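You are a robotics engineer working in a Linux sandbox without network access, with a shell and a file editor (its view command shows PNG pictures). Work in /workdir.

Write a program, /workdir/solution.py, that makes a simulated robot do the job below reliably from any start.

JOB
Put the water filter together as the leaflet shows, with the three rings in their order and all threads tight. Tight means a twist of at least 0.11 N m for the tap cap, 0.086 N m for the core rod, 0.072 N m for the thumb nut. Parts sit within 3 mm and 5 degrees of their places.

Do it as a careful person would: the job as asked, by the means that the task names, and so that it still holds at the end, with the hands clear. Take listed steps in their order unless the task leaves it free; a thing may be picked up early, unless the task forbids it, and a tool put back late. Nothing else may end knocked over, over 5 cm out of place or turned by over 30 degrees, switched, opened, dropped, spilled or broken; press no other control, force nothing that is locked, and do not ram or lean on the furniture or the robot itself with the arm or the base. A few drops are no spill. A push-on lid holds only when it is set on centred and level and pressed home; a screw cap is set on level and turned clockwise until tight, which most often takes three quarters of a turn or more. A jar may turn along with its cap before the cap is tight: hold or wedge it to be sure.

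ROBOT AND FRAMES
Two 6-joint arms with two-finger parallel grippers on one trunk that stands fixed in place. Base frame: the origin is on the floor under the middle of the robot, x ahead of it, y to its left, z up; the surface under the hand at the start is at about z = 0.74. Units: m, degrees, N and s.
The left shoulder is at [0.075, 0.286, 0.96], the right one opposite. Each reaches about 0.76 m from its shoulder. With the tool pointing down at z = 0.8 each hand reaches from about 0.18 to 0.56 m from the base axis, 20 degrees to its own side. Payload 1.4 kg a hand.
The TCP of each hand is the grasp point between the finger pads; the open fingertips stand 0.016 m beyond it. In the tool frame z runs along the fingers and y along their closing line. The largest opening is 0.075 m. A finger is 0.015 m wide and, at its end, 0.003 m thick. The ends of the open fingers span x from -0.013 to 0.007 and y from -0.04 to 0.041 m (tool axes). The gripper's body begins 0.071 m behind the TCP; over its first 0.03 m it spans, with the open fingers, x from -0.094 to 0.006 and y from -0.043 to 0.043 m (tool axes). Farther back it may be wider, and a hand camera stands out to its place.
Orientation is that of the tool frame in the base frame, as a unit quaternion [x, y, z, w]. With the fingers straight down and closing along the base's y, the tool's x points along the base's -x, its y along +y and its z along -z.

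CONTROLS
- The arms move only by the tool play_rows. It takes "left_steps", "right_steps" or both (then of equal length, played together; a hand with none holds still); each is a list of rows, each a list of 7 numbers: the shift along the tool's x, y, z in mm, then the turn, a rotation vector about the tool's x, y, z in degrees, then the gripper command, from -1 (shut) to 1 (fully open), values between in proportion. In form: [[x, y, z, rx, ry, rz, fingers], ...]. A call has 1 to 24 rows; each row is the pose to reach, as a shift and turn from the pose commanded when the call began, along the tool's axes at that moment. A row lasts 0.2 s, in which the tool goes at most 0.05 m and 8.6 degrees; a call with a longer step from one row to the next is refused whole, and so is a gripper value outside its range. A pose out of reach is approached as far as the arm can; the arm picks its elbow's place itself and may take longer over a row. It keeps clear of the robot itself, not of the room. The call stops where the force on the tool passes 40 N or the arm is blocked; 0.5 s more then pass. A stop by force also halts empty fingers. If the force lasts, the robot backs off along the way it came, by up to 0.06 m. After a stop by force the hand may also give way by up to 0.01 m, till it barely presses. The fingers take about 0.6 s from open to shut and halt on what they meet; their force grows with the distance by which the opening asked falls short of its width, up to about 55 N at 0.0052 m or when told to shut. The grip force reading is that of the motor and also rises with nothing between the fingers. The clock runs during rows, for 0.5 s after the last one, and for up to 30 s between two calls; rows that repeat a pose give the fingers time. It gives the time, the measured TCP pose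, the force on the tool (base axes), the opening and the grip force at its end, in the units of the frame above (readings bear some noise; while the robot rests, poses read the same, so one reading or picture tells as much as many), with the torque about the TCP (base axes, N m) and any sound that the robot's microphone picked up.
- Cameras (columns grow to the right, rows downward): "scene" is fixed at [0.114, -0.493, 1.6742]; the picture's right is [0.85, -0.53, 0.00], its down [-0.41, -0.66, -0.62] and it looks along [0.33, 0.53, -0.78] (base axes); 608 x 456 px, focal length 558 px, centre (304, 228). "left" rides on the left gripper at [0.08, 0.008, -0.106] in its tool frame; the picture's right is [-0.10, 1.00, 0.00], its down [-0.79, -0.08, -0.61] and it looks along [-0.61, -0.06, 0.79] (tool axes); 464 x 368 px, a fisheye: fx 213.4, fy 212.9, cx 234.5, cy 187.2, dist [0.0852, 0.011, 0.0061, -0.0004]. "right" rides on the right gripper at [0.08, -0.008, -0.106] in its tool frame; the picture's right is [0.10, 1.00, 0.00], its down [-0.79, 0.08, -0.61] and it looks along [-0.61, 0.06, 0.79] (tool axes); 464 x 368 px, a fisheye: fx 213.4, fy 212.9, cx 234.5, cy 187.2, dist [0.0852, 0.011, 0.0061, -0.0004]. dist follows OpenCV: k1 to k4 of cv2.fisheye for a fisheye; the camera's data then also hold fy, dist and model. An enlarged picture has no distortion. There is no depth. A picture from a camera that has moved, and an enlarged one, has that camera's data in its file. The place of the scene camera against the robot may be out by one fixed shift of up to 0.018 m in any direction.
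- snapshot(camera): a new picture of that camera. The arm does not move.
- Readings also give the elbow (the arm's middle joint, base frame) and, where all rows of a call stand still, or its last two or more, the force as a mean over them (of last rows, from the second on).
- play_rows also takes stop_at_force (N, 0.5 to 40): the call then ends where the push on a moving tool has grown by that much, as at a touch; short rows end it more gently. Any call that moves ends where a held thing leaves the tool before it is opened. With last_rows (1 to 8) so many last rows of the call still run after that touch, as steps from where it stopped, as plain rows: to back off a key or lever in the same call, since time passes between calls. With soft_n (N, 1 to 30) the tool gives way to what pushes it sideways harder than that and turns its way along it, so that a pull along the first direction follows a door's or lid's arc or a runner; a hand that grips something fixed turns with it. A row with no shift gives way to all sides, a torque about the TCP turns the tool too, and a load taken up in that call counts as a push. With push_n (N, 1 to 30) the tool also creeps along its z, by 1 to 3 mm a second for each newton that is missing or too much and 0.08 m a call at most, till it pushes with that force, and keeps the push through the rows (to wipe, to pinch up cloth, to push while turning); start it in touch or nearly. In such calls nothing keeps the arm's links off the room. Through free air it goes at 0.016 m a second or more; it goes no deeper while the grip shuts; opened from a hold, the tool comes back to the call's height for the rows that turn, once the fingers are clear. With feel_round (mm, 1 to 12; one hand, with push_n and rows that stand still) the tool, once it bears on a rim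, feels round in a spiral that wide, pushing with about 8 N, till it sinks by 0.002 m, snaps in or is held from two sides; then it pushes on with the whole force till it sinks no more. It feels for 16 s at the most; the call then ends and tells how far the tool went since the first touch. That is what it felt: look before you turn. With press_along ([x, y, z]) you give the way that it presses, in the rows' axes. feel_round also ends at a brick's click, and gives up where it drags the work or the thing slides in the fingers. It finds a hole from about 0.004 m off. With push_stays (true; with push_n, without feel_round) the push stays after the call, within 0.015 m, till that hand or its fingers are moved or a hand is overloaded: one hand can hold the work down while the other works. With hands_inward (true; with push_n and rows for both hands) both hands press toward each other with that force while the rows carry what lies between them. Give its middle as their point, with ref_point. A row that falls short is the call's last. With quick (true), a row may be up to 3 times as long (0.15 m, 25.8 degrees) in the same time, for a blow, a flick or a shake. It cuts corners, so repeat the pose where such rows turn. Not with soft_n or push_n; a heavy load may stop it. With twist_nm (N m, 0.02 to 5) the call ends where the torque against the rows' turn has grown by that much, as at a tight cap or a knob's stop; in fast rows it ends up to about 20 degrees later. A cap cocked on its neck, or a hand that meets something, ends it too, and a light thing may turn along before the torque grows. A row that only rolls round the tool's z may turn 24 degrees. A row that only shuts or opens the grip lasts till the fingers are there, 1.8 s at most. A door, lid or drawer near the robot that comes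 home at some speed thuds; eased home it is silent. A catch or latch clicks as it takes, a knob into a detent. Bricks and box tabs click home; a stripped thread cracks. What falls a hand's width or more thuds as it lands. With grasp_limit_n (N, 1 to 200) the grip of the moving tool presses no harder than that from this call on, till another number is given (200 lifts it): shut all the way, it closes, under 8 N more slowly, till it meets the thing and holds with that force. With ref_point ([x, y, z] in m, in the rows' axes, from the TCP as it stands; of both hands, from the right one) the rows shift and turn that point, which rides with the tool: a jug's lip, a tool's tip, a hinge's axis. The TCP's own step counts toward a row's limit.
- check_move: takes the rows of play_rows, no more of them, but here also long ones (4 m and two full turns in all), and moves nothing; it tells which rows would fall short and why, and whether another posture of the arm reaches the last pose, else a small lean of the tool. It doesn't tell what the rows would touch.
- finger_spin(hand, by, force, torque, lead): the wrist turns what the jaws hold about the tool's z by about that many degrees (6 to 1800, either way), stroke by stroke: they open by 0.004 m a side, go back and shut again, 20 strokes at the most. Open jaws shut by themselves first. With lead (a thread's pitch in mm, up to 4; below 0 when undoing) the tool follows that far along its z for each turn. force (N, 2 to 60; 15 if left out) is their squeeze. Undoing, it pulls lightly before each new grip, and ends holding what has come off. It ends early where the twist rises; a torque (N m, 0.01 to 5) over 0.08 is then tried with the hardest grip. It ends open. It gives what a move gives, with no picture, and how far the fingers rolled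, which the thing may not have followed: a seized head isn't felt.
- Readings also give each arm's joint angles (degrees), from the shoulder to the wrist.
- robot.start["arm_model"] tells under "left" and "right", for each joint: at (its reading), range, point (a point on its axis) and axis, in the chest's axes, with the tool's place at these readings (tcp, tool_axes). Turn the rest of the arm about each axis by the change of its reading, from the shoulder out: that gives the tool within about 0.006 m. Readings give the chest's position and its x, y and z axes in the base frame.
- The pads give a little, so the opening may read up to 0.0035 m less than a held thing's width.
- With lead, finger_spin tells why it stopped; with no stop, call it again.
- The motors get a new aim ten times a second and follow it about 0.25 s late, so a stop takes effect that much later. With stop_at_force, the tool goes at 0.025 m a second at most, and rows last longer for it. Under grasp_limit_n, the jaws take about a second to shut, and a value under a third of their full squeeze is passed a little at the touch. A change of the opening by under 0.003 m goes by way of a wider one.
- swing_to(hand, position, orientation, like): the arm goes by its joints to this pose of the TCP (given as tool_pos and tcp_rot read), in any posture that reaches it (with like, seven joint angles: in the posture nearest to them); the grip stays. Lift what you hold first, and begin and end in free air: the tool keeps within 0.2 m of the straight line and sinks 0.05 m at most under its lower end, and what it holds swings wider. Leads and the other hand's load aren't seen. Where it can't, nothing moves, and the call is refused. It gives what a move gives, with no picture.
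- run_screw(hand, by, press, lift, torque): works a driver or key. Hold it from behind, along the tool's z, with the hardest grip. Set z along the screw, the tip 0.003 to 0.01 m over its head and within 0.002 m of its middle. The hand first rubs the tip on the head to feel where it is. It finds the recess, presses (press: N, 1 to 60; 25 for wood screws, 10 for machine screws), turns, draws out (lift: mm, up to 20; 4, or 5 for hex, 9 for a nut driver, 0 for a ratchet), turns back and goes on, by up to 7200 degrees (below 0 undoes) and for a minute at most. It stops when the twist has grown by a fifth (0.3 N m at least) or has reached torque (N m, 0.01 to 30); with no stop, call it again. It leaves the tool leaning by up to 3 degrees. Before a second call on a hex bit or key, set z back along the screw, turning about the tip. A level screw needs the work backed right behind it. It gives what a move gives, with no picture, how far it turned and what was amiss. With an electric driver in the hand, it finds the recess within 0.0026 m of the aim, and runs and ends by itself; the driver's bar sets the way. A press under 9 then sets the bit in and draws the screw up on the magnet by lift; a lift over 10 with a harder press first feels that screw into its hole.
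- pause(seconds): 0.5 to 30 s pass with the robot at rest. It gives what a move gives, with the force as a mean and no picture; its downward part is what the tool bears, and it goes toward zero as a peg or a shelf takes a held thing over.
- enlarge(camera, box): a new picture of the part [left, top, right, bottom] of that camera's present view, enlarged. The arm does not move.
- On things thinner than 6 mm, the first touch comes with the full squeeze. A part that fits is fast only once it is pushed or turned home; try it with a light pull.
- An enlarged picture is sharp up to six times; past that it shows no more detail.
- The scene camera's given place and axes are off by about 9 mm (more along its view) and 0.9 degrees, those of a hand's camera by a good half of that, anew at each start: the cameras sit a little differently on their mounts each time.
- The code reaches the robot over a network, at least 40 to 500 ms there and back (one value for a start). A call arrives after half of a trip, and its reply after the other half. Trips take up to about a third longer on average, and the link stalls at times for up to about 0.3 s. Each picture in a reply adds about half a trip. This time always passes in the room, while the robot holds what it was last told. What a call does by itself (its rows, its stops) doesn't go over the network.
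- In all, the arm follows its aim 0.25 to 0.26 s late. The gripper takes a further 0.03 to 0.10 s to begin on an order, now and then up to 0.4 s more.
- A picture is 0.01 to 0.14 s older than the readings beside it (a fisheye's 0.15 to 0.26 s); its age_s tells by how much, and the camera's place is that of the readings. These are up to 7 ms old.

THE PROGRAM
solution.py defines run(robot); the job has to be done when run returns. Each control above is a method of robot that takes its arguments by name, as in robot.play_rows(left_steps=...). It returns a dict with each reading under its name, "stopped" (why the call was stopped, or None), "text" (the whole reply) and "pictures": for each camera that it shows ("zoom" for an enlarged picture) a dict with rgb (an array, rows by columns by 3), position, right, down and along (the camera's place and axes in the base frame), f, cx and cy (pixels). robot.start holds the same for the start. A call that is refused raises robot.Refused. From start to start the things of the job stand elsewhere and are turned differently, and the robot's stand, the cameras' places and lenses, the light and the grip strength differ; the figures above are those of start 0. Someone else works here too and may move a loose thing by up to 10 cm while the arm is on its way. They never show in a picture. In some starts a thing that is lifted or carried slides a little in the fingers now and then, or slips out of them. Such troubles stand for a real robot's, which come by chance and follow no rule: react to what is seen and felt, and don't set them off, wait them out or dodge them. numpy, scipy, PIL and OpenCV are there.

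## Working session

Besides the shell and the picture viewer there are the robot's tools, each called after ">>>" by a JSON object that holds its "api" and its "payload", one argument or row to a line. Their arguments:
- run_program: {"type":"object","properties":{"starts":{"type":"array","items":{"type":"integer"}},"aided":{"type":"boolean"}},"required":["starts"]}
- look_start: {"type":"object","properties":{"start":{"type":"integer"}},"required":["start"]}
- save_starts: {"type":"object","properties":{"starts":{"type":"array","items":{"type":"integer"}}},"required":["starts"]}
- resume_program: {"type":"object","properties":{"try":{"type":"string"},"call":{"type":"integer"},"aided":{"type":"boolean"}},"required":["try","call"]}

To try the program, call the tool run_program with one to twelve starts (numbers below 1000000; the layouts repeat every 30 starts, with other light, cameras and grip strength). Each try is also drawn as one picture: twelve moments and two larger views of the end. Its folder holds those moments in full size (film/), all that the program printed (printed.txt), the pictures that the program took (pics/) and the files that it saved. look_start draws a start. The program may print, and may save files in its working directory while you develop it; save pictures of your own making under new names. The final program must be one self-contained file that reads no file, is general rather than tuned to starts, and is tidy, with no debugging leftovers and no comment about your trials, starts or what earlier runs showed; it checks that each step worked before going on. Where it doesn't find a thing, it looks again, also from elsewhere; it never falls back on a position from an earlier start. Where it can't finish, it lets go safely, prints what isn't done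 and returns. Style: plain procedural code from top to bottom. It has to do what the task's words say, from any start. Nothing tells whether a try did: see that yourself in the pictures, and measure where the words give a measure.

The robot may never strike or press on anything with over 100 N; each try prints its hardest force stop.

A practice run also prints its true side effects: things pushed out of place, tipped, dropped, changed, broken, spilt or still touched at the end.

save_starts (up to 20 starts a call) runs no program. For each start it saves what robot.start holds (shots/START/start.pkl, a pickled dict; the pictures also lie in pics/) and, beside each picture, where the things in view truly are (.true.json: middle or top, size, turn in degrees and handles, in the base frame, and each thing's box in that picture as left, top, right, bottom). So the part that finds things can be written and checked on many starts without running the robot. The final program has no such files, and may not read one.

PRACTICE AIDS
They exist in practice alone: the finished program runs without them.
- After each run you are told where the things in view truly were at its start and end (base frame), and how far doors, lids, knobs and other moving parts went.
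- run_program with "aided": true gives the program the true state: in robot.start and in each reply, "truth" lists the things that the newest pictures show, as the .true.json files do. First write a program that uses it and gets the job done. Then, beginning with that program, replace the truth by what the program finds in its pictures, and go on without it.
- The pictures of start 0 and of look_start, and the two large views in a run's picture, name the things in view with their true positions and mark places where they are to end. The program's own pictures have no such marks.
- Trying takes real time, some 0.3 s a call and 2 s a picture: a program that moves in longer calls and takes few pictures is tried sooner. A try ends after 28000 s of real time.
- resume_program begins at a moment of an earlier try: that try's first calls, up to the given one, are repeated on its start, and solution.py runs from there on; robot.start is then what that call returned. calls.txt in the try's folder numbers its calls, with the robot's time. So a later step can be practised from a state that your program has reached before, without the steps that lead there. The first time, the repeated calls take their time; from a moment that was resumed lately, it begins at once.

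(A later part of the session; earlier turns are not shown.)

```bash
cd /workdir && cat prog/80_fit.py prog/85_run.py prog/90_dev.py exp/full.py
```

```text
# ---------------------------------------------------------------- fitting

def see_tank(views, covers=()):
    """The tank's pose as these pictures of one hand show it; the first of them is a whole one."""
    model, covers, T = model_of("tank"), [*covers, *others("tank")], things["tank"]["pose"]
    for anywhere in (False, True):
        if anywhere:
            T = tap_way(views[:1], spots(views[:1], "tank", 1)[0])
        T = fit(views[:1], model, T, (8, 1, 5), (5, 3, 2), covers)[0]
        T, score, _ = fit(views, model, T, (5, 1, 3), (3, 2, 1.2, 0.8), covers)
        log("  see tank", place(T) - place(things["tank"]["pose"]), turn_to_upright(T), heading(T[:3, 0]), score)  #DEV
        if score > 0.36 and lean(T) < 4:
            things["tank"].update(pose=on_table(T), mark=None)
            return T
    keep("lost tank", views)  #DEV
    things["tank"]["state"] = "lost"
    raise RuntimeError("the tank is not where it was")


def line_up(hand, name):
    """Look at the held part and at its place together; the tank's pose as this hand sees it."""
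    model, T = model_of(name), held_pose(hand)
    close = around(name, T, 8)
    views = [look(hand), look(hand, np.vstack([close, close - 25 * Z]))]
    tips, best = tool_at(hand) @ shift(TIP), (0, T)
    for tilt in (0, -10, 10, -22, 22):
        if best[0] < 0.5:
            start = search(views[1], model, tips @ about(Y, tilt) @ inverse(tips) @ T, 10, (-6, 0, 6))
            found, score, _ = fit(views[1:], model, start, (3, 3, 0.01))
            best = max(best, (score, found), key=lambda pair: pair[0])
    score, T = best
    log("  line up", name, "in hand", place(T) - place(held_pose(hand)), turn_to_upright(T), score)  #DEV
    if score < 0.3:
        keep("unseen " + name, views)  #DEV
        raise RuntimeError("the " + name + " is not seen in the fingers")
    arms[hand]["load"] = (name, inverse(tool_at(hand)) @ T)
    tank = see_tank(views, [(model, T)])
    log("  seen", off_seat(hand, name, tank), truly(name))  #DEV
    keep("line " + name, views, T=T, tank=tank)  #DEV
    return tank


def upright_hold(hand, tank):
    """The tool's pose, turned no more than it takes, that stands the held part at the origin parallel to the tank."""
    T = held_pose(hand)
    return turn(np.degrees(np.cross(T[:3, 2], tank[:3, 2]))) @ shift(-place(T)) @ tool_at(hand)


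def off_seat(hand, name, tank):
    """The held part's offset from the axis of its place, and its height on the tank."""
    return place(inverse(tank) @ held_pose(hand)) - seat_of(name) * [1, 1, 0]


def over_seat(hand, name, tank, level):
    """The tool pose that holds the part on the axis of its place, at this height on the tank."""
    return shift(apply(tank, seat_of(name) * [1, 1, 0] + level * Z)) @ upright_hold(hand, tank)


def lower(hand, name, tank, level, mm):
    """Lower the held part along that axis; whether it got down to this height."""
    start, end = (over_seat(hand, name, tank, z) for z in (off_seat(hand, name, tank)[2], level))
    slide(hand, between(start, end, mm))
    log("  lower", level, off_seat(hand, name, tank), truly(name))  #DEV
    return off_seat(hand, name, tank)[2] < level + 3.5


def enter(hand, name, mouth, bottom):
    """Line the held part up with the narrow place at this height and lead it in; where it catches, try anew."""
    for aside in ((0, 0), (0, 0), (1.3, 0), (-1.3, 0), (0, 1.3), (0, -1.3), (2.6, 0), (-2.6, 0)):
        tank = line_up(hand, name)
        forward = heading(-tool_at(hand)[:3, 0])
        aim = shift(about(Z, forward)[:3, :2] @ aside) @ tank
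        creep(hand, over_seat(hand, name, aim, mouth + 3), 1.0, 4)
        log("  above", aside, off_seat(hand, name, tank), truly(name))  #DEV
        if lower(hand, name, aim, max(mouth - 7, bottom - 0.5), 2.5):
            return tank
        keep("stuck " + name, [look(hand, around(name, held_pose(hand), 15))])  #DEV
        slide(hand, between(tool_at(hand), over_seat(hand, name, tank, mouth + 5), 3))
    raise RuntimeError("the " + name + " does not go into its place")


def insert(hand, name):
    """Carry the held part to the tank and lower it into its place, or onto its thread."""
    meets, tank = PART[name]["meets"], things["tank"]["pose"]
    bottom = PART[name]["seat"] + thread_left(name)
    held = upright_hold(hand, tank)
    lift_clear(hand)
    value = fit_merit(hand, name, held[None])[0]
    if value.max() < -2:
        set_down(hand, name, free_spot(name, hand, []))
        raise RuntimeError("the " + name + " has slid in the fingers")
    above = shift(apply(tank, seat_of(name) * [1, 1, 0] + (meets[0] + 16) * Z))
    travel(hand, above @ about(Z, YAWS[value.argmax()]) @ held)
    tank = line_up(hand, name)
    creep(hand, over_seat(hand, name, tank, meets[0] + 5), 2, 2)
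    if len(meets) > 1 and not lower(hand, name, tank, meets[1] + 5, 6):
        raise RuntimeError("the " + name + " catches on the way to its place")
    tank = enter(hand, name, meets[-1], bottom)
    for shake in (0, 2, 4):
        if shake:
            circle = about(Z, np.arange(12) * 67)[:, :3, 0] * shake * np.sin(np.linspace(0.4, np.pi, 12))[:, None]
            slide(hand, shift(circle) @ over_seat(hand, name, tank, off_seat(hand, name, tank)[2] + 1))
        if off_seat(hand, name, tank)[2] < bottom + 2 or lower(hand, name, tank, bottom, 6):
            slide(hand, [over_seat(hand, name, tank, bottom - 0.5)] * 2, press=2.5)
            log("  pressed", off_seat(hand, name, tank), truly(name))  #DEV
            return
    keep("stuck " + name, [look(hand), look(hand, around(name, held_pose(hand), 20))])  #DEV
    if name in THREAD or off_seat(hand, name, tank)[2] > min(bottom + 6, meets[-1] - 3):
        raise RuntimeError("the " + name + " does not go all the way down")


def thread_left(name):
    """How far the part still has to sink on its thread."""
    _, pitch, length = THREAD.get(name, (0, 0, 0))
    return np.clip(length - job["turned"], 0, length) * pitch / 360


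def see_on_tank(hand, name):
    """Pictures of the part in its place, and the tank's pose as they show it."""
    T = things["tank"]["pose"] @ shift(seat_of(name) + thread_left(name) * Z)
    views = [look(hand), look(hand, around(name, T, 20))]
    return views, see_tank(views, [(model_of(name), T)])


def yaw_of(hand):
    return heading(tool_at(hand)[:3, 1]) - 90


def room_to_turn(hand, name, way, pitches, given=0):
    """For each pitch, how far the hand can go on round the part, clockwise (1) or back (-1), the first degrees given."""
    side = round((yaw_of(hand) - way * given - YAWS[0]) / 10)
    room = swing_room(hand, name, grip(name, pitches))[int(way < 0), :, side % len(YAWS)]
    return np.minimum(room + way * (yaw_of(hand) - YAWS[0] - 10 * side), 180)


def regrip(hand, name, way):
    """Open the fingers, swing back round the part as far as there is room, and take hold of it anew."""
    arm, change = arms[hand], np.abs(PITCHES - pitch_of(tool_at(hand)))
    rooms = room_to_turn(hand, name, -way, PITCHES, 20)
    best = np.where(change < 12, rooms - 2 * change, -np.inf).argmax()
    back = yaw_of(hand) + way * np.linspace(0, rooms[best], int(rooms[best] / 18) + 2)
    held = about(Z, back) @ grip(name, PITCHES[best])
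    aims = [arm["q"]] * 3 + list(aims_for(hand, shift(place(held_pose(hand))) @ held))
    follow(hand, aims, [0] + [unload(hand)] * (len(aims) - 1))
    renew_aim(hand)
    T = shift(apply(see_on_tank(hand, name)[1], seat_of(name) + thread_left(name) * Z))
    creep(hand, T @ held[-1], 1.5, 2)
    shut(hand, name, T, held[-1])
    return rooms[best]


def wind(hand, name, angle, press, **options):
    """Turn the held part by so many degrees clockwise, stroke by stroke, pressing down; a stop ends it early."""
    way, goal = np.sign(angle), job["turned"] + angle
    for _ in range(int(abs(angle) / 20) + 1):
        pitch = PITCHES[[np.abs(PITCHES - pitch_of(tool_at(hand))).argmin()]]
        size, room = way * (goal - job["turned"]), room_to_turn(hand, name, way, pitch)[0]
        if size < 5:
            return
        if room < min(size, 15):
            room = regrip(hand, name, way)
        steps = way * np.linspace(0, min(size, room), int(min(size, room) / 13) + 3)[1:]
        centre, end = place(held_pose(hand)), yaw_of(hand) - steps[-1]
        sunk = centre - np.outer(steps * THREAD[name][1] / 360, Z)
        aims = aims_for(hand, shift(sunk) @ about(Z, -steps) @ shift(-centre) @ tool_at(hand), press)
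        ran = play(hand, aims, quick=True, **options)
        job["turned"] += steps[-1] - (yaw_of(hand) - end + 180) % 360 + 180
        log("  stroke", job["turned"], ran, job["reply"][hand + "_ft_torque"][2], place(held_pose(hand)) - sunk[-1], round(pitch_of(tool_at(hand))), truly(name))  #DEV
        if not holds(hand, name):
            raise RuntimeError("the fingers have lost the " + name)
        if not ran:
            return


def bite(hand, name):
    """Turn the held part a little; whether that met a tight twist, or one that drags the tank along.

    Pressing down keeps the tank from turning, but pressing on the tap would tip it."""
    before = things["tank"]["pose"]
    wind(hand, name, 8, 2 if name == "cap" else 8)
    twist = job["reply"][hand + "_ft_torque"][2] - IDLE_TWIST
    dragged = turn_of(before @ inverse(see_on_tank(hand, name)[1]))[2]
    return twist > THREAD[name][0] or dragged > 4


def screw(hand, name):
    """Turn the held part clockwise, at last in short bites, until two of them in a row find it tight."""
    length, firm = THREAD[name][2], 0
    if job["turned"] == 0 and np.linalg.norm(off_seat(hand, name, line_up(hand, name))[:2]) > 3:
        raise RuntimeError("the " + name + " is not centred on its thread")
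    log("  wind", name)  #DEV
    while firm < 2:
        if job["turned"] > length + 450:
            raise RuntimeError("the " + name + " does not get tight")
        if job["turned"] < length - 40 and not firm:
            wind(hand, name, length - 30 - job["turned"], 2, twist_nm=0.15)
        firm = firm + 1 if bite(hand, name) else 0
    if job["turned"] < length - 90:
        unscrew(hand, name)
        raise RuntimeError("the " + name + " was cocked on its thread")


def unscrew(hand, name):
    """Turn the held part back until a light pull lifts it off its thread."""
    for beyond in (30, 120, 240):
        wind(hand, name, -beyond - job["turned"], -1, twist_nm=0.4)
        rise(hand, 7)
        if off_seat(hand, name, line_up(hand, name))[2] > PART[name]["seat"] + thread_left(name) + 3:
            job["turned"] = 0
            return
        rise(hand, -7)
    raise RuntimeError("the " + name + " does not come off its thread")


def sits(hand, name):
    """Whether the hand's pictures show the part in its place; if it has hung up above that, note where."""
    views, tank = see_on_tank(hand, name)
    covers, seat, best = [(model_of("tank"), tank)], tank @ shift(seat_of(name)), (0, None)
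    for up in range(0, PART[name]["meets"][0] - PART[name]["seat"] + 6, 5):
        T, score, _ = fit(views, model_of(name), seat @ shift(up * Z), (2, 3, 0.01), covers=covers)
        share = colour_share(views[0], name, T, covers)[0]
        if score > best[0] and share > 0.4:
            best = score, T
        log("  sits", name, place(inverse(seat) @ T), turn_to_upright(T), score, share, truly(name)) if up == 0 or best[0] == score else 0  #DEV
        if best[0] > 0.45:
            break
    keep("done " + name, views, tank=tank, T=T)  #DEV
    score, T = best
    if score < 0.3:
        things[name]["state"] = "lost"
        return False
    things[name].update(pose=shift(place(T)), state="loose")
    return np.abs(place(inverse(seat) @ T)).max() < 3.5 and lean(inverse(seat) @ T) < 4


def step_aside(hand, name):
    """Go to where the camera sees the part's place from another side."""
    held = grip(name, PITCHES)
    value = fit_merit(hand, name, held) - np.cos(np.radians(YAWS - yaw_of(hand))).clip(0.6)
    i, k = np.unravel_index((value - np.abs(PITCHES - 21)[:, None] / 100).argmax(), value.shape)
    travel(hand, shift(apply(things["tank"]["pose"], seat_of(name) + hover(name) * Z)) @ about(Z, YAWS[k]) @ held[i])


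def put_on(name):
    """Take a part, fit it and see that it sits."""
    if things[name]["state"] != "held":
        value, *how = choose_grip(name, fit_merit)
        if value < 2.5 and things[name]["pose"][2, 3] < TABLE + 15:
            park(name, [])
            value, *how = choose_grip(name, fit_merit)
        if value < 0:
            raise RuntimeError("no hand can fit the " + name)
        take(name, *how)
    hand = next(hand for hand in HANDS if arms[hand]["load"])
    if job["turned"] == 0:
        insert(hand, name)
    if name in THREAD:
        screw(hand, name)
    let_go(hand)
    if name not in THREAD and not sits(hand, name):
        step_aside(hand, name)
        if not sits(hand, name):
            raise RuntimeError("the " + name + " does not sit in its place")
    job["fitted"].append(name)
    job["turned"] = 0
    del things[name]


# ---------------------------------------------------------------- the job

def find_again(name):
    """Look for a lost part from all viewpoints, with the nearer hand first."""
    last = things[name]
    for hand in sorted(HANDS, key=lambda hand: np.linalg.norm(place(arms[hand]["base"]) - place(last["pose"]))):
        rest(other_hand(hand))
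        assign(look_round(hand), [name])
        if things[name]["state"] != "lost":
            return
    raise RuntimeError("the " + name + " is nowhere in sight")


def recover():
    """After a mishap, free the hands that have lost their load and find what is lost."""
    for hand in HANDS:
        if arms[hand]["load"] and not holds(hand, arms[hand]["load"][0]):
            name = arms[hand]["load"][0]
            let_go(hand)
            things[name]["state"] = "lost"
            sight(hand, name)
    for name in list(things):
        if things[name]["state"] == "lost":
            find_again(name)


def persist(step, *what):
    """Do a step, and try it again where something goes wrong."""
    for tries_left in range(5, -1, -1):
        try:
            recover()
            return step(*what)
        except (RuntimeError, job["robot"].Refused) as trouble:
            log("TROUBLE", trouble)  #DEV
            keep("trouble")  #DEV
            if not tries_left:
                raise


def run(robot):
    set_up(robot)
    try:
        persist(survey)
        keep("mapped")  #DEV
        persist(place_tank)
        keep("carried")  #DEV
        for name in list(PART)[1:]:
            persist(put_on, name)
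            log("DONE", name, truly(name))  #DEV
    except (RuntimeError, robot.Refused) as trouble:
        print("Stopped because " + str(trouble) + ". Not fitted:", ", ".join(list(PART)[1 + len(job["fitted"]):]))
    for hand in HANDS:
        empty(hand)
        rest(hand)


import pickle, sys, time, traceback, base64, zlib
np.set_printoptions(precision=1, suppress=True, linewidth=200)
NM={'tap plunger':'plunger','tap cap':'cap','thumb nut':'nut','core rod':'rod','mineral ring':'red ring','sand ring':'yellow ring','carbon ring':'black ring','gasket':'gasket','end plate':'plate','ceramic sleeve':'sleeve','filter deck':'deck','filter lid':'lid','upper tank':'upper tank','lower tank':'tank'}
DEV={'n':0,'truth':{},'f':None,'t':0,'k':0}
def true_pose(t):
    p=np.array(t['centre'])*1000;p[2]=t['foot_top_z'][0]*1000
    if t['name']=='lower tank':return shift(p)@about(Z,t['yaw']-90)@shift(-23*X)
    return shift(p)
def truly(n):
    t=DEV['truth'].get(n)
    if not t:return ''
    k=DEV['truth']['tank']
    return f"T {place(inverse(true_pose(k))@true_pose(t))-seat_of(n)*[1,1,0]} rel {(t['yaw']-k['yaw'])%360:.0f} tilt {t['tilt']} tank {place(true_pose(k))[:2].round().astype(int)} {k['yaw']:.0f}/{k['tilt']}"
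def log(*a):
    print(f"[{DEV['n']} {DEV['t']:.0f}]",*[round(float(x),2) if isinstance(x,(float,np.floating)) else x for x in a],file=DEV['f'],flush=True)
def state():
    return dict(job={k:v for k,v in job.items() if k!='robot'},arms={h:dict(a,lens=dict(a['lens'],rgb=None)) for h,a in arms.items()},things=things,truth=DEV['truth'],n=DEV['n'])
def keep(tag,views=(),**more):
    pickle.dump(dict(state(),views=[dict({k:x for k,x in v.items() if k not in('soft',)},rgb=cv2.imencode('.png',v['rgb'])[1],mask=cv2.imencode('.png',v['mask'])[1]) for v in views],**more),open(f"k{DEV['n']:04d}_{tag.replace(' ','_')}.pkl",'wb'))
class Spy:
    def __init__(s,r):s.r=r;s.start=r.start;s.Refused=r.Refused;s.see(r.start)
    def see(s,r):
        for t in r.get('truth',[]):
            if t['name'] in NM:DEV['truth'][NM[t['name']]]=t
        DEV['t']=r.get('time',DEV['t'])
    def __getattr__(s,name):
        def f(**kw):
            r=getattr(s.r,name)(**kw);DEV['n']+=1;s.see(r)
            ex=[l for l in r['text'].split('\n') if not l.startswith(('left_','right_','time','chest','taken','left joints','right joints')) and 'times; it' not in l]
            if (ex or r['stopped']) and name!='check_move':log('  ##',name,ex)
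            return r
        return f
def run(robot):
    DEV['f']=open('out.txt','w');t0=time.time();robot=Spy(robot)
    try:
        if STATE:
            st=min(pickle.loads(zlib.decompress(base64.b64decode(STATE))),key=lambda d:sum(np.linalg.norm(np.subtract(d['job']['reply'][h+'_tool_pos'],robot.start[h+'_tool_pos'])) for h in HANDS));job.update(st['job'],robot=robot);arms.update(st['arms']);things.update(st['things']);DEV['n']=st['n'];DEV['truth']={**st['truth'],**DEV['truth']}
        experiment(robot)
    except Exception:
        log(traceback.format_exc());keep('crash')
    log('real',time.time()-t0,'cpu',time.process_time())
def experiment(robot):
    run_job(robot)
```

```bash
cd /workdir && cat prog/30_vision.py prog/40_find.py
```

```text
# ---------------------------------------------------------------- pictures and models

def as_view(picture):
    axes = Rotation.from_matrix(np.array([picture["right"], picture["down"], picture["along"]]).T).as_matrix()
    return {"rgb": np.ascontiguousarray(picture["rgb"]), "pose": pose(axes, 1000 * np.array(picture["position"])),
            "f": np.array([picture["f"], picture.get("fy", picture["f"])]),
            "c": np.array([picture["cx"], picture["cy"]]) - 0.5,
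            "dist": picture["dist"] if picture.get("model") == "fisheye" else None,
            "mask": np.zeros(picture["rgb"].shape[:2], np.uint8)}


def project(view, points):
    v = (points - view["pose"][:3, 3]) @ view["pose"][:3, :3]
    if view["dist"] is None:
        return v[..., :2] / np.maximum(v[..., 2:], 1) * view["f"] + view["c"]
    side = np.hypot(v[..., 0], v[..., 1]) + 1e-9
    angle = np.arctan2(side, v[..., 2])
    bent = np.where(angle < 1.5, angle * np.polyval([*view["dist"][::-1], 1], angle ** 2), 3)
    return v[..., :2] * (bent / side)[..., None] * view["f"] + view["c"]


def sample(image, uv):
    flat = np.asarray(uv, np.float32).reshape(len(uv), -1, 2)
    out = cv2.remap(image, flat, None, cv2.INTER_LINEAR, borderMode=cv2.BORDER_REPLICATE)
    return out.reshape(uv.shape[:-1] + image.shape[2:])


def shown(view, uv):
    """Which pixels lie in the picture and are not behind the hand."""
    inside = np.all((uv > 3) & (uv < np.array(view["mask"].shape[::-1]) - 4), axis=-1)
    return inside & (sample(view["mask"], uv) == 0)


def model_of(name):
    """A model is a list of round pieces with their offsets, or else an array of edge points and their tangents."""
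    model = [(name, 0 * X)] + PIECES.get(name, [])
    for part in job["fitted"] if name == "tank" else ():
        model += [(piece, at + seat_of(part)) for piece, at in model_of(part)]
    return model


def seat_of(name):
    """Where a part belongs, in the tank's frame."""
    return TAP * (name in ("plunger", "cap")) + PART[name]["seat"] * Z


def corners(model, count=8):
    around = about(Z, np.arange(count) * 360 / count)[:, :3, 0]
    return np.vstack([at + r * around + z * Z for name, at in model for r, z in SECTION[name]])


def extent(model):
    """Middle and radius of a ball around the model."""
    points = model[0] if isinstance(model, np.ndarray) else corners(model)
    middle = (points.min(0) + points.max(0)) / 2
    return middle, np.linalg.norm(points - middle, axis=1).max()


def hidden(model, points, eye):
    """Which points the model's opaque pieces hide from the eye, all in the model's frame."""
    out = np.zeros(len(points), bool)
    rays = unit(eye - points)
    for name, at in model:
        s = np.array(SECTION[name], float)
        off = np.cross(points - at - s[:, 1].max() / 2 * Z, rays)
        near = ~out & (np.linalg.norm(off, axis=1) < np.hypot(s[:, 0].max(), s[:, 1].max() / 2))
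        if name in CLEAR or not near.any():
            continue
        r0, z0, dr, dz = s[:-1, 0], s[:-1, 1], np.diff(s[:, 0]), np.diff(s[:, 1])
        x, d, flat = points[near] - at, rays[near], dz == 0
        xx, xd, dd = ((a[:, :2] * b[:, :2]).sum(1)[:, None] for a, b in ((x, x), (x, d), (d, d)))
        with np.errstate(all="ignore"):
            t = (z0[flat] - x[:, 2:]) / d[:, 2:]
            along = (np.sqrt(xx + 2 * t * xd + t * t * dd) - r0[flat]) / dr[flat]
            hit = ((t > 0.15) & (along > 0) & (along < 1)).any(1)
            k = dr[~flat] / dz[~flat]
            r = r0[~flat] + k * (x[:, 2:] - z0[~flat])
            a, b, c = dd - (k * d[:, 2:]) ** 2, xd - r * k * d[:, 2:], xx - r * r
            root = np.sqrt(b * b - a * c)
            for t in ((-b - root) / a, (-b + root) / a):
                along = (x[:, 2:] + t * d[:, 2:] - z0[~flat]) / dz[~flat]
                hit |= ((t > 0.15) & (along >= 0) & (along <= 1)).any(1)
        out[near] = hit
    return out


def covered(view, points, covers):
    """Which points lie behind other things, given as (model, pose)."""
    out = np.zeros(len(points), bool)
    for model, T in covers:
        out |= hidden(model, apply(inverse(T), points), apply(inverse(T), place(view["pose"])))
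    return out


def outline(model, eye, angle):
    """Points and tangents of the edges that the eye sees, that many radians apart."""
    if isinstance(model, np.ndarray):
        return model
    points, tangents = [], []
    for name, at in model:
        s, e = SECTION[name], eye - at
        step = angle * np.linalg.norm(e - s[-2][1] * Z)
        for r, z in dict.fromkeys(s):
            if r > 0:
                a = np.linspace(0, 2 * np.pi, max(8, int(2 * np.pi * r / step)), endpoint=False)
                points.append(np.c_[r * np.cos(a), r * np.sin(a), 0 * a + z] + at)
                tangents.append(np.c_[-np.sin(a), np.cos(a), 0 * a])
        for (r0, z0), (r1, z1) in zip(s, s[1:]):
            graze = (r0 + (r1 - r0) * (e[2] - z0) / max(z1 - z0, 1e-6)) / (np.hypot(e[0], e[1]) + 1e-9)
            for side in (-1, 1) if z1 - z0 > step and abs(graze) < 1 else ():
                a = np.arctan2(e[1], e[0]) + side * np.arccos(graze)
                low, high = (np.array([r * np.cos(a), r * np.sin(a), z]) for r, z in ((r0, z0), (r1, z1)))
                n = max(1, int(np.linalg.norm(np.cross(high - low, unit(e - low))) / step))
                points.append(np.linspace(low, high, 2 * n + 1)[1::2] + at)
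                tangents.append(np.tile(unit(high - low), (n, 1)))
    points, tangents = np.vstack(points), np.vstack(tangents)
    seen = ~hidden(model, points, eye)
    return points[seen], tangents[seen]


def model_edges(view, model, T, covers=(), spacing=5.0):
    """The model's visible edge points, with their pixels and their normals in the picture."""
    points, tangents = outline(model, apply(inverse(T), place(view["pose"])), spacing / view["f"][0])
    uv = project(view, apply(T, points))
    normals = unit(project(view, apply(T, points + 0.05 * tangents)) - uv)[:, ::-1] * [1, -1]
    keep = shown(view, uv) & ~covered(view, apply(T, points), covers) if len(uv) else []
    return points[keep], uv[keep], normals[keep]


def edges_near(view, uv, normals, reach):
    """Offsets and strengths of the picture's edges along each normal."""
    if "soft" not in view:
        view["soft"] = cv2.GaussianBlur(view["rgb"].astype(np.float32), (0, 0), 0.8)
    offsets = np.arange(-reach - 2, reach + 3.0)
    line = uv[:, None] + offsets[:, None] * normals[:, None]
    side = (normals[:, ::-1] * [1, -1])[:, None]
    colour = sum(sample(view["soft"], line + k * side) for k in (-1.5, 0, 1.5)) / 3
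    slope = np.linalg.norm(colour[:, 2:] - colour[:, :-2], axis=2) / 2
    a, b, c = slope[:, :-2], slope[:, 1:-1], slope[:, 2:]
    peak = (b > a) & (b >= c) & (b > 1.5) & (b > 0.3 * cv2.dilate(slope, np.ones((1, 9)))[:, 1:-1])
    where = offsets[2:-2] + np.where(peak, 0.5 * (a - c) / np.minimum(a - 2 * b + c, -1e-6), 0)
    return where, np.where(peak, b * b / (b * b + 36), 0)


def fit(views, model, T, loose, widths=(5, 3, 2, 1.2, 0.8), covers=()):
    """The pose at which the model's edges lie on those of the pictures, the share that do, and its covariance.

    loose tells how well the pose was known: in mm, in degrees of lean and in degrees about the model's axis."""
    start, axis = T, np.outer(T[:3, 2], T[:3, 2])
    known = np.eye(6) / loose[0] ** 2
    known[3:, 3:] = (np.eye(3) - axis) / loose[1] ** 2 + axis / loose[2] ** 2
    for width in widths:
        found = []
        for view in views:
            points, uv, normals = model_edges(view, model, T, covers, 6 if view["dist"] is None else 2.5)
            if len(points) > 5:
                found.append((view, points, uv, normals, *edges_near(view, uv, normals, int(3 * width + 2))))
        if not found:
            return T, 0.0, inverse(known)
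        for _ in range(3):
            H, b, hits = known.copy(), known @ np.r_[place(start) - place(T), turn_of(start @ inverse(T))], []
            for view, points, uv, normals, where, strength in found:
                world = apply(T, points)
                along = (project(view, world + 0.01 * np.eye(4, 3)[:, None]) * normals).sum(2)
                slope = 100 * (along[:3] - along[3]).T
                J = np.c_[slope, np.radians(np.cross(world - place(T), slope))]
                miss = where - (along[3] - (uv * normals).sum(1))[:, None]
                like = strength * np.exp(-0.5 * (miss / width) ** 2)
                total = like.sum(1)
                weight = total / (total + 0.25) / (width + 0.5) ** 2
                H += J.T @ (J * weight[:, None])
                b += J.T @ (weight * (like * miss).sum(1) / (total + 1e-9))
                hits.append(like.max(1))
            step = np.linalg.solve(H, b)
            T = pose((turn(step[3:]) @ T)[:3, :3], place(T) + step[:3])
    return T, np.concatenate(hits).mean(), inverse(H)


def edge_field(rgb, valid):
    """Edge strength and direction as two images, such that edges along a given line give a positive sum."""
    soft = cv2.GaussianBlur(rgb.astype(np.float32), (0, 0), 0.8)
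    gx, gy = (cv2.Sobel(soft, cv2.CV_32F, a, 1 - a) / 8 for a in (1, 0))
    xx, yy, xy = (np.einsum("ijk,ijk->ij", a, b) for a, b in ((gx, gx), (gy, gy), (gx, gy)))
    gain = valid / (xx + yy + 30 + 0.5 * cv2.dilate(xx + yy, np.ones((3, 3))))
    return [cv2.GaussianBlur((g * gain).astype(np.float32), (0, 0), 1.0) for g in (xx - yy, 2 * xy)]


def edge_match(field, uv, normals):
    """For each pixel, how well edges at these offsets from it and with these normals agree with the field."""
    half, score = int(np.abs(uv).max()) + 1, 0
    for image, share in zip(field, (normals[:, 0] ** 2 - normals[:, 1] ** 2, 2 * normals[:, 0] * normals[:, 1])):
        stamp = np.zeros((2 * half + 1, 2 * half + 1), np.float32)
        np.add.at(stamp, tuple(np.rint(uv + half).astype(int).T[::-1]), share / len(uv))
        score = score + cv2.filter2D(image, -1, stamp, borderType=cv2.BORDER_CONSTANT)
    return score


def search(view, model, T, reach, depths=(0,), covers=()):
    """The pose, within reach across the line of sight, at which the model's outline matches best."""
    middle, radius = extent(model)
    eye, half = place(view["pose"]), 1.15 * radius + reach
    sight = apply(T, middle) - eye
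    far, size = np.linalg.norm(sight), int(min(300, 90 * half / radius))
    across = unit(np.cross(view["pose"][:3, 1], sight))
    f, c = size / 2 / half * far, size // 2
    aimed = {"pose": pose(np.c_[across, np.cross(sight / far, across), sight / far], eye), "f": np.array([f, f]),
             "c": c, "dist": None, "mask": np.zeros((size, size), np.uint8)}
    u, v = np.meshgrid((np.arange(size) - c) / f, (np.arange(size) - c) / f)
    uv = project(view, apply(aimed["pose"], far * np.dstack([u, v, np.ones_like(u)])))
    smooth = cv2.GaussianBlur(view["rgb"], (0, 0), max(0.3, 0.4 * view["f"][0] / f))
    field, best = edge_field(sample(smooth, uv), shown(view, uv)), (0, T)
    for depth in depths:
        moved = shift(depth * sight / far) @ T
        _, uv, normals = model_edges(aimed, model, moved, covers, 1.5)
        if len(uv):
            score = edge_match(field, uv - c, normals) * (np.hypot(u, v) * far <= reach)
            k = score.argmax()
            if score.flat[k] > best[0]:
                best = score.flat[k], shift(aimed["pose"][:3, :2] @ [u.flat[k], v.flat[k]] * (far + depth)) @ moved
    return best[1]


# ---------------------------------------------------------------- finding things

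def likeness(rgb, ranges):
    hsv = cv2.cvtColor(rgb.astype(np.float32) / 255, cv2.COLOR_RGB2HSV)
    out = 1
    for k, ((low, high), soft) in enumerate(zip(ranges, (5, 0.1, 0.12))):
        off = np.abs((hsv[..., k] - (low + high) / 2 + 180) % 360 - 180) - (high - low) / 2
        out = out * np.clip(1 - off / soft, 0, 1)
    return out


def colour_share(view, name, T, covers=()):
    """How much of the part's visible surface has its colour, and how many square pixels of it are in view."""
    s, around = np.array(SECTION[name], float), about(Z, np.arange(0, 360, 15))[:, :3, 0]
    points, areas = [], []
    for (r0, z0), (r1, z1) in zip(s, s[1:]):
        for r, z in np.linspace((r0, z0), (r1, z1), 7)[1::2]:
            points.append(r * around + z * Z)
            areas.append(((z1 - z0) * around - (r1 - r0) * Z) * r * np.radians(15) / 3)
    points, eye = np.vstack(points), apply(inverse(T), place(view["pose"]))
    size = (np.vstack(areas) * unit(eye - points)).sum(1) * view["f"][0] ** 2 / ((eye - points) ** 2).sum(1)
    uv = project(view, apply(T, points))
    size = np.maximum(size, 0) * shown(view, uv) * ~covered(view, apply(T, points), [(model_of(name), T), *covers])
    like = likeness(sample(view["rgb"], uv[None]), COLOUR[PART[name]["colour"]])[0]
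    return like @ size / (size.sum() + 1e-9), size.sum()


def table_grid(cell):
    x, y = np.meshgrid(*(np.arange(low, high, cell, np.float32) for low, high in FIELD.T))
    return np.dstack([x, y, 0 * x + TABLE + 2])


def rim_match(view, grid, name, r, z):
    """For each cell of the grid, how well the picture shows this rim of the part standing there, and if it could."""
    cell, uv = grid[0, 1, 0] - grid[0, 0, 0], project(view, grid + z * Z)
    rgb, valid = sample(view["rgb"], uv), shown(view, uv)
    field = edge_field(rgb, valid)
    if name in SLIM:
        n = unit(np.cross(grid - place(view["pose"]), Z))[..., :2]
        upright = np.maximum(field[0] * (n[..., 0] ** 2 - n[..., 1] ** 2) + 2 * field[1] * n[..., 0] * n[..., 1], 0)
        cells, blue = (grid - grid[0, 0])[..., :2] / cell, cv2.blur(rgb[..., 2] * np.float32(SLIM[name]), (3, 3))
        beside = np.maximum(*(sample(blue, cells + side * n * (r + 5) / cell) for side in (-1, 1)))
        edges = np.sqrt(np.multiply(*(sample(upright, cells + side * n * r / cell) for side in (-1, 1))))
        edges *= np.clip((blue - beside + 5) / 25, 0, 1)
    else:
        ring = about(Z, np.arange(0, 360, 3))[:, :2, 0]
        edges = edge_match(field, ring * r / cell, ring)
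    tint = likeness(rgb, COLOUR[PART[name]["colour"]]) if z < 70 else 1
    away = np.hypot(*np.mgrid[-int(r / cell):int(r / cell) + 1, -int(r / cell):int(r / cell) + 1]) * cell
    band = ((away < r - 1) & (away > r - 7)).astype(np.float32)
    return np.maximum(edges * cv2.filter2D((tint * valid).astype(np.float32), -1, band / band.sum()), 0), valid


def spots(views, name, count):
    """The places on the table where the part's rims and colour show best in all the pictures together."""
    rims = PART[name]["rims"]
    grid = table_grid(max(2.0, rims[0][0] ** 0.5 / 2))
    total, seen = np.zeros((2,) + grid.shape[:2])
    for view in views:
        coarse = grid[::8, ::8]
        rows, columns = np.nonzero(shown(view, project(view, coarse))
                                   & (np.linalg.norm(coarse - place(view["pose"]), axis=2) < 600))
        if len(rows) > 8:
            cut = np.s_[8 * rows.min():8 * rows.max() + 8, 8 * columns.min():8 * columns.max() + 8]
            scores, valid = zip(*(rim_match(view, grid[cut], name, r, z) for r, z in rims))
            weight = np.all(valid, 0) * (400 / np.linalg.norm(grid[cut] - place(view["pose"]), axis=2)) ** 2
            total[cut] += weight * np.prod(np.add(scores, 0.01), 0) ** (0.5 / len(rims))
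            seen[cut] += weight
    score, found = total / (seen + 0.5), []
    for _ in range(count):
        best = grid.reshape(-1, 3)[score.argmax()]
        found.append(shift(best))
        score[np.linalg.norm(grid - best, axis=2) < rims[0][0] + 10] = 0
    return found


def tap_way(views, T):
    """The tank's pose, turned so that its tap lies where the pictures show it."""
    angles, score = np.arange(0, 360, 2), 0
    points, tangents = outline([("tap", TAP)], TAP + 1000 * Z, 0.003)
    for view in views:
        poses = shift(place(T)) @ about(Z, angles)
        uv, ahead = (project(view, np.array([apply(P, p) for P in poses])) for p in (points, points + tangents))
        t = unit(ahead - uv)
        straight, slanted = (sample(f, uv) for f in edge_field(view["rgb"], view["mask"] == 0))
        edges = straight * (t[..., 1] ** 2 - t[..., 0] ** 2) - 2 * slanted * t[..., 0] * t[..., 1]
        pipe = project(view, np.array([apply(P, np.linspace(75 * X, TAP, 8) + 55 * Z) for P in poses]))
        white = likeness(sample(view["rgb"], pipe), COLOUR["white"]).mean(1)
        score = score + (edges * shown(view, uv)).mean(1) * white
    return shift(place(T)) @ about(Z, angles[np.argmax(score)])


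def candidates(views, name, loose, count):
    """Poses at which the part may stand, the likeliest first, each with how well it fits."""
    found = []
    for T in spots(views, name, count):
        T, score, _ = fit(views, model_of(name), tap_way(views, T) if name == "tank" else T, loose, (1.5, 1, 0.7))
        share, size = np.array([colour_share(view, name, T) for view in views]).T
        found.append((score * (share @ size) / (size.sum() + 5), T))
        if found[-1][0] > 0.45:
            break
    return sorted(found, key=lambda c: -c[0])


def note_sighting(view, name, T, cov):
    """Keep a sighting of a part that stands on the table, for the calibration."""
    thing = things.setdefault(name, {"pose": T, "state": "loose"})
    if thing.get("mark") is None:
        thing["mark"] = len(job["marks"])
        job["marks"].append(np.r_[place(T)[:2], TABLE if name == "tank" else TABLE + 2])
        job["levels"].append((job["marks"][-1][2], 0.3 if name == "tank" else 2.0))
    sight = place(T) - place(view["pose"])
    cov = cov[:5, :5] + np.diag([2e-6 * sight @ sight] * 3 + [0.2] * 2)
    cov[:3, :3] += 5e-5 * np.outer(sight, sight)
    job["sightings"].append({"hand": view["hand"], "q": view["q"], "mark": thing["mark"],
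                             "seen": inverse(view["pose"]) @ T, "weight": inverse(np.linalg.cholesky(cov))})


def calibrate(scales=(4, 3)):
    """Find the arms' errors and the parts' places that agree best with all sightings; stray ones count little."""
    usual = np.r_[0, 0, 0, 0, -1, np.zeros(10)]
    spread = np.r_[12, 6, 5, 0.4, 0.6, 0.2, 0.5, 0.8, 0.8, 2, 2, 3, 0.4, 0.4, 0.3]
    levels = np.array(job["levels"])
    x = np.r_[arms["left"]["error"], arms["right"]["error"], np.ravel(job["marks"])]
    known = np.r_[spread, spread, np.c_[np.full((len(levels), 2), 300), levels[:, 1]].ravel()] ** -2.0
    prior = np.r_[usual, usual, np.c_[np.array(job["marks"])[:, :2], levels[:, 0]].ravel()]
    for scale in scales:
        H, b = np.diag(known), known * (prior - x)
        for first, hand in zip((0, 15), HANDS):
            own = [s for s in job["sightings"] if s["hand"] == hand]
            if not own:
                continue
            q, mark, seen, weight = (np.array([s[key] for s in own]) for key in ("q", "mark", "seen", "weight"))
            T = camera_at(hand, q, (x[first:first + 15] + 1e-3 * np.eye(16, 15))[:, None]) @ seen
            columns = 30 + 3 * mark[:, None] + np.arange(3)
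            miss = np.einsum("nij,knj->nik", weight, np.dstack([place(T) - x[columns], turn_to_upright(T)]))
            J = np.zeros((len(own), 5, len(x)))
            J[..., first:first + 15] = 1e3 * (miss[..., :15] - miss[..., 15:])
            np.put_along_axis(J, columns[:, None].repeat(5, 1), -weight[..., :3], 2)
            trust = (1 + (miss[..., 15] ** 2).sum(1) / scale ** 2)[:, None] ** -0.5
            J = (J * trust[..., None]).reshape(-1, len(x))
            H, b = H + J.T @ J, b - J.T @ (miss[..., 15] * trust).ravel()
        x = x + np.linalg.solve(H, b)
    arms["left"]["error"], arms["right"]["error"], job["marks"] = x[:15], x[15:30], list(x[30:].reshape(-1, 3))
    for thing in things.values():
        if thing.get("mark") is not None:
            thing["pose"] = shift(job["marks"][thing["mark"]]) @ about(Z, heading(thing["pose"][:3, 0]))


def turn_to_upright(T):
    """How far the pose leans, as turns about x and y."""
    return np.degrees(np.cross(Z, T[..., :3, 2])[..., :2])


def forget_sightings():
    job.update(sightings=[], marks=[], levels=[])
    things.clear()


def others(*names):
    """Models and poses of all things but these and those in a hand."""
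    return [(model_of(name), thing["pose"]) for name, thing in things.items()
            if name not in names and (thing["state"] == "loose" or thing["state"] == "lost" and name == "tank")]


def note_all(views):
    """Sight every loose part in each picture, and calibrate the arms by that."""
    for view in views:
        for name, thing in things.items():
            if thing["state"] == "loose" and lean(thing["pose"]) < 10:
                T, score, cov = fit([view], model_of(name), thing["pose"], (15, 5, 3), (2, 1.2, 0.7), others(name))
                share, size = colour_share(view, name, T, others(name))
                if score * share > 0.25 and size > 25:
                    note_sighting(view, name, T, cov)
    calibrate((10, 5, 3))
    for view in views:
        view["pose"] = camera_at(view["hand"], view["q"])


def assign(views, names, least=0.3):
    """Give each of these parts its best place in the pictures, and no place to two parts."""
    found = [(score, name, T) for name in names for score, T in candidates(views, name, (2, 0.3, 3), 16 if name in SLIM else 5)]
    for score, name, T in sorted(found, key=lambda c: -c[0]):
        taken = any(np.linalg.norm((place(T) - place(thing["pose"]))[:2]) < radius(name) + radius(other) - 5
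                    for other, thing in things.items() if thing["state"] == "loose")
        log("   candidate", name, round(score, 2), place(T), "taken" * taken, "had" * (name in things)) if score > 0.2 and not taken else 0  #DEV
        if things.get(name, {}).get("state", "lost") == "lost" and score > least and not taken:
            things[name] = {"pose": shift(place(T)) @ about(Z, heading(T[:3, 0])), "state": "loose"}


def radius(name):
    return max(r for r, _ in SECTION[name])


def map_table(views):
    """Calibrate the arms roughly by the most striking parts, then find all parts and calibrate by them."""
    forget_sightings()
    for name in ("deck", "gasket", "red ring", "yellow ring", "black ring", "plate", "cap", "sleeve", "lid", "tank"):
        found = [(view, *candidates([view], name, (15, 3, 3), 3)[0]) for view in views]
        found = [(view, T) for view, score, T in found if score > 0.3]
        for view, T in found:
            if sum(np.linalg.norm(place(T) - place(other)) < 70 for _, other in found) > len(found) / 2:
                note_sighting(view, name, *fit([view], model_of(name), T, (15, 5, 3), (0.7,))[::2])
    if len(things) < 4:
        raise RuntimeError("the parts are not in sight")
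    calibrate((100, 50, 25, 12, 6, 4, 3))
    for view in views:
        view["pose"] = camera_at(view["hand"], view["q"])
    forget_sightings()
    assign(views, PART)
    note_all(views)


def map_ground(views):
    """For each cell of the table, how far it is from where bare table ends; below zero on a tray or the like."""
    grid, votes, seen = table_grid(4), 0, 0
    for view in views:
        uv = project(view, grid)
        blocked = np.zeros_like(view["mask"])
        for model, T in others():
            fill_hull(blocked, project(view, apply(T, corners(model, 16))))
        weight = shown(view, uv) & (sample(cv2.dilate(blocked, np.ones((5, 5))), uv) == 0)
        weight = weight * (400 / np.linalg.norm(grid - place(view["pose"]), axis=2)) ** 2
        votes, seen = votes + weight * likeness(sample(view["rgb"], uv), COLOUR["wood"]), seen + weight
    wood = cv2.medianBlur((votes > 0.5 * seen).astype(np.uint8), 3)
    known = cv2.erode((seen > 0).astype(np.uint8), np.ones((3, 3)))
    ends = [np.rot90(carried_on(np.rot90(wood, k), np.rot90(known, k)), -k) for k in range(4)]
    bare = cv2.medianBlur(ends[0] & ends[2] | ends[1] & ends[3], 5)
    job["ground"] = 4 * (cv2.distanceTransform(bare, cv2.DIST_L2, 5) - cv2.distanceTransform(1 - bare, cv2.DIST_L2, 5))


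def carried_on(image, known):
    """The image with each unknown cell filled from the nearest known one above it."""
    return np.take_along_axis(image, np.maximum.accumulate(np.arange(len(known))[:, None] * known), 0)


def ground(points):
    return sample(job["ground"], (points[..., :2] - FIELD[0]) / 4)


def fill_hull(image, uv):
    cv2.fillConvexPoly(image, cv2.convexHull(np.clip(uv, -3000, 3000).astype(np.int32)), 1)


def hand_mask(view, gap):
    """The pixels that the hand's own fingers and body cover."""
    mask, own = np.zeros_like(view["mask"]), dict(view, pose=arms[view["hand"]]["mount"])
    root, knee, end, front, back, far = FINGER
    pads = [[knee, knee * [1, 0, 1], end, front, back, far], [root, root * [1, 0, 1], knee, knee * [1, 0, 1], far, [-94, 0, -62]]]
    solids = [(np.array(pad) + gap / 2 * Y) * [1, side, 1] for pad in pads for side in (-1, 1)]
    solids.append(np.array([[x, y, z] for x in (-94, 8) for y in (-48, 48) for z in (-70, -170)]))
    for solid in solids:
        fill_hull(mask, project(own, (solid[:, None] + solid).reshape(-1, 3) / 2))
    return cv2.dilate(mask, np.ones((3, 3)), iterations=int(view["f"][0] / 130) + 1)
```

```bash
cd /workdir && cat tools/seg.sh; bash tools/seg.sh 021_start19 630 700 . 210; cat tools/sub.py; sed -n 1,60p tools/dev.py
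```

```text
#!/bin/bash
# seg.sh RUN FROM TO [regex] [width]: log lines with call number in range
awk -v a=$2 -v b=$3 '{n=substr($1,2)+0; if(n>=a&&n<=b)print}' runs/$1/out.txt | grep -E "${4:-.}" | grep -v candidate | sed -E 's/ +/ /g; s/\[ /[/g; s/ \]/]/g; s/-0\. /0 /g; s/\. / /g; s/\.\]/]/g' | cut -c1-${5:-150}
[631 853] still moving [-0.1 0.5 0.8]
[633 853] line up black ring in hand [-0.2 -0.2 -5.7] [1.6 -1.8] 0.74
[633 853] see tank [-1.7 -1.5 -0.4] [-0.7 0.3] -140.17 0.59
[633 853] seen [3.6 4 248.8] T [2.5 4.6 246] rel 86 tilt 2 tank [379 20] -52/0
[634 856] creep [-0.6 -5.7 6.8] [0.3 0 -0.2]
[635 858] lower 219 [0.2 -0.8 215.5] T [-1 -1.5 214] rel 86 tilt 1 tank [379 20] -52/0
[637 858] line up black ring in hand [-0.2 -0.1 0.2] [-0.8 0.7] 0.72
[637 858] see tank [1.7 1.2 2] [0.4 -0.7] -141.35 0.56
[637 858] seen [-3 -2.4 214.3] T [-1 -1.5 214] rel 86 tilt 1 tank [379 20] -52/0
[638 860] creep [1.1 4 -2.7] [0.6 -0.1 -1.2]
[638 860] above (0, 0) [-0.3 0.5 215.8] T [2.2 1 217] rel 86 tilt 1 tank [379 20] -52/0
[639 862] lower 207 [-1.5 0.3 208.1] T [0.8 0.8 209] rel 86 tilt 1 tank [379 20] -52/0
[640 863] lower 191.0 [-2 0.4 191] T [0.8 0.8 192] rel 86 tilt 2 tank [379 20] -52/0
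[641 864] pressed [-2 0.3 190.9] T [0.8 0.8 192] rel 86 tilt 2 tank [379 20] -52/0
[644 868] still moving [-0.3 0.6 0.5]
[646 868] see tank [0.5 -0.3 1.5] [0.4 -0.7] -137.59 0.53
[646 868] sits black ring [-1.5 -0.2 -1] [-0.3 0] 0.61 0.98 T [0.8 0.8 191] rel 86 tilt 0 tank [379 20] -52/0
[646 868] DONE black ring T [0.8 0.8 191] rel 86 tilt 0 tank [379 20] -52/0
[646 868] grip sleeve 4.33 right 75 pitch, yaw, side, ahead 28 40 1 1.96
[648 872] sight sleeve [-7.7 -14.7 0.3] [0.1 -0.2] 0.83 0.98
[649 874] creep [11.9 19.3 19.5] [0.1 -0.8 -4.2]
[651 877] creep [0.1 -0.8 21.3] [-1.2 -0.6 2.3] [-1.2 -0.4 1.1]
[652 879] shut sleeve 55.0 25.6 T [3.7 145.8 4] rel 326 tilt 0 tank [379 20] -52/0
[654 883] ## play_rows ['stopped in row 7 (right hand): the held thing left the tool; the commanded pose is now the measured one']
[654 883] TROUBLE the fingers have lost the sleeve
[657 886] sight sleeve [2.6 -0.5 14.1] [1.1 -1.8] 0.19 0.79
[658 886] grip sleeve 4.34 right 75 pitch, yaw, side, ahead 28 30 1 1.96
[661 891] sight sleeve [2.4 0.3 1.8] [0 -0.2] 0.88 0.89
[663 894] creep [-1.5 -2.4 6.7] [1.4 1.1 5.5] [-1.2 1.2 1.1]
[665 896] creep [-1.2 1.2 26.6] [1.4 0.1 1.3] [-0.1 -0.4 -0.9]
[666 898] shut sleeve 55.4 25.6 T [0.9 145.5 4] rel 332 tilt 0 tank [379 20] -52/0
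[669 904] still moving [-0.6 0.6 0.2]
[671 904] line up sleeve in hand [0.2 0.4 -0.6] [0.3 -0.4] 0.81
[671 904] see tank [-3.8 0.3 -1.6] [0 0.5] -137.34 0.53
[671 904] seen [2.1 3.2 261.5] T [1.1 4.4 260] rel 355 tilt 0 tank [379 20] -52/0
[673 908] creep [0.1 -4 19.5] [0.6 -1.4 -4] [-0.2 -0.9 -0.2]
[674 910] lower 216 [1.5 0.8 213.3] T [0.2 0 211] rel 355 tilt 1 tank [379 20] -52/0
[676 910] line up sleeve in hand [-0.1 -0.1 0] [-0.3 1.1] 0.83
[676 910] see tank [3.8 -0.6 1.2] [0.1 -0.3] -137.36 0.66
[676 910] seen [1 -0.9 211.5] T [0.2 0 211] rel 355 tilt 1 tank [379 20] -52/0
[678 913] creep [-0.3 0.3 -2.5] [-0.1 -0.8 -1.4] [-0.1 0.3 -1]
[678 913] above (0, 0) [-0.1 -0.3 213] T [0 1.5 214] rel 355 tilt 0 tank [379 20] -52/0
[679 915] lower 204 [-1.8 -0.1 204.6] T [-1.4 1.3 206] rel 355 tilt 0 tank [379 20] -52/0
[680 918] lower 148.0 [-1.4 -0.3 149] T [-0.6 0.7 150] rel 355 tilt 0 tank [379 20] -52/0
[681 919] pressed [-1 -0.2 147] T [0 1.5 148] rel 355 tilt 0 tank [379 20] -52/0
[684 922] still moving [0 0.6 0.7]
[686 922] see tank [-0.5 0.7 1.1] [-0.1 0] -138.7 0.6
[686 922] sits sleeve [0.2 0.2 -0.6] [0 -0.1] 0.82 0.74 T [0 1.5 148] rel 355 tilt 0 tank [379 20] -52/0
[686 922] DONE sleeve T [0 1.5 148] rel 355 tilt 0 tank [379 20] -52/0
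[686 922] grip plate 4.38 left 75 pitch, yaw, side, ahead 21 50 1 2.0
[689 930] sight plate [1.8 3.6 1.6] [0.1 -0.2] 0.9 0.99
[690 932] creep [4.2 -1.3 23.7] [1.1 -1 -0.7]
[691 933] creep [1.1 -1 11.5] [-0.6 1 1.6]
[692 935] shut plate 53.8 20.0 T [-197.4 -403.9 4] rel 90 tilt 0 tank [379 20] -52/0
[695 942] still moving [-0.7 -0.5 -0.1]
[697 942] line up plate in hand [-0.5 -0.4 0.1] [0.6 0.5] 0.93
[697 942] see tank [1.7 -4.1 1.2] [0.1 -0.6] -142.73 0.59
[697 942] seen [-7.6 -4.8 250.1] T [-7.9 -3.8 249] rel 1 tilt 1 tank [379 20] -52/0
[699 946] creep [3.1 8.4 8.2] [1.3 2.2 -5.4] [0 0.2 -5.3]
def sub(f,*pairs):
    s=open('/workdir/prog/'+f).read()
    for a,b in pairs:
        assert s.count(a)==1,(f,a,s.count(a));s=s.replace(a,b)
    open('/workdir/prog/'+f,'w').write(s)
def redef(f,name,text):
    import re
    s=open('/workdir/prog/'+f).read();a=s.index('def '+name+'(');m=re.search(r'\n\n\n(?=\S)',s[a:]);b=a+m.start() if m else len(s.rstrip('\n'))
    s=s[:a]+text.strip('\n')+s[b:] if text else s[:a]+s[b+3:]
    open('/workdir/prog/'+f,'w').write(s.rstrip('\n')+'\n')
# offline helpers: loads prog/*.py into one namespace
import os
os.environ['OMP_NUM_THREADS']=os.environ['OPENBLAS_NUM_THREADS']='1'
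import glob,pickle,json,sys,time
from PIL import Image
for f in sorted(glob.glob('/workdir/prog/[0-8]*.py')):exec(compile(open(f).read(),f,'exec'))
np.set_printoptions(precision=2,suppress=True,linewidth=200)
def log(*a):print(*a)
def show(*a,**k):pass
NM={'tap plunger':'plunger','tap cap':'cap','thumb nut':'nut','core rod':'rod','mineral ring':'red ring','sand ring':'yellow ring','carbon ring':'black ring','gasket':'gasket','end plate':'plate','ceramic sleeve':'sleeve','filter deck':'deck','filter lid':'lid','upper tank':'upper tank','lower tank':'tank'}
def true_pose(t):
    p=np.array(t['centre'])*1000;p[2]=t['foot_top_z'][0]*1000
    if t['name']=='lower tank':return shift(p)@about(Z,t['yaw']-90)@shift(-23*X)
    return shift(p)
def mont(ims,cols,fn='/workdir/tmp/m.png'):
    h=max(i.shape[0] for i in ims);w=max(i.shape[1] for i in ims);M=np.zeros((h*((len(ims)+cols-1)//cols),w*cols,3),np.uint8)
    for k,i in enumerate(ims):M[k//cols*h:k//cols*h+i.shape[0],k%cols*w:k%cols*w+i.shape[1]]=i
    Image.fromarray(M).save(fn)
def overlay(view,items,sc=1):
    im=cv2.resize(view['rgb'],None,fx=sc,fy=sc,interpolation=cv2.INTER_CUBIC)
    for m,T in items:
        for u in model_edges(view,m,T,spacing=6/sc)[1]:cv2.circle(im,tuple(np.rint(((u+.5)*sc-.5)*16).astype(int)),12,(0,255,0),-1,cv2.LINE_AA,4)
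    return im
def load_old(run):
    L=pickle.load(open(run+'/log.pkl','rb'));fs=[f for f in sorted(glob.glob(run+'/pics/*.png')) if '/000_' not in f]
    T={};out=[];k=0
    for l in L:
        for x in l[2].get('truth',[]):
            if x['name'] in NM:T.setdefault(NM[x['name']],true_pose(x))
        if 'left_tool_pos' in l[2]:last=l[2]
        if l[3]:
            pic=dict(list(l[3].values())[0]);pic['rgb']=np.array(Image.open(fs[k]).convert('RGB'));v=as_view(pic);v.update(tag=l[5],cam=l[1]['camera'],file=fs[k],read=last);out.append(v);k+=1
    return out,T
def restore(fn):
    d=pickle.load(open(sorted(glob.glob(fn))[-1],'rb'))
    for a,k in((job,'job'),(arms,'arms'),(things,'things')):a.clear();a.update(d[k])
    for v in d['views']:
        v['rgb']=cv2.imdecode(v['rgb'],-1);v['mask']=cv2.imdecode(v['mask'],-1)
    return d
```

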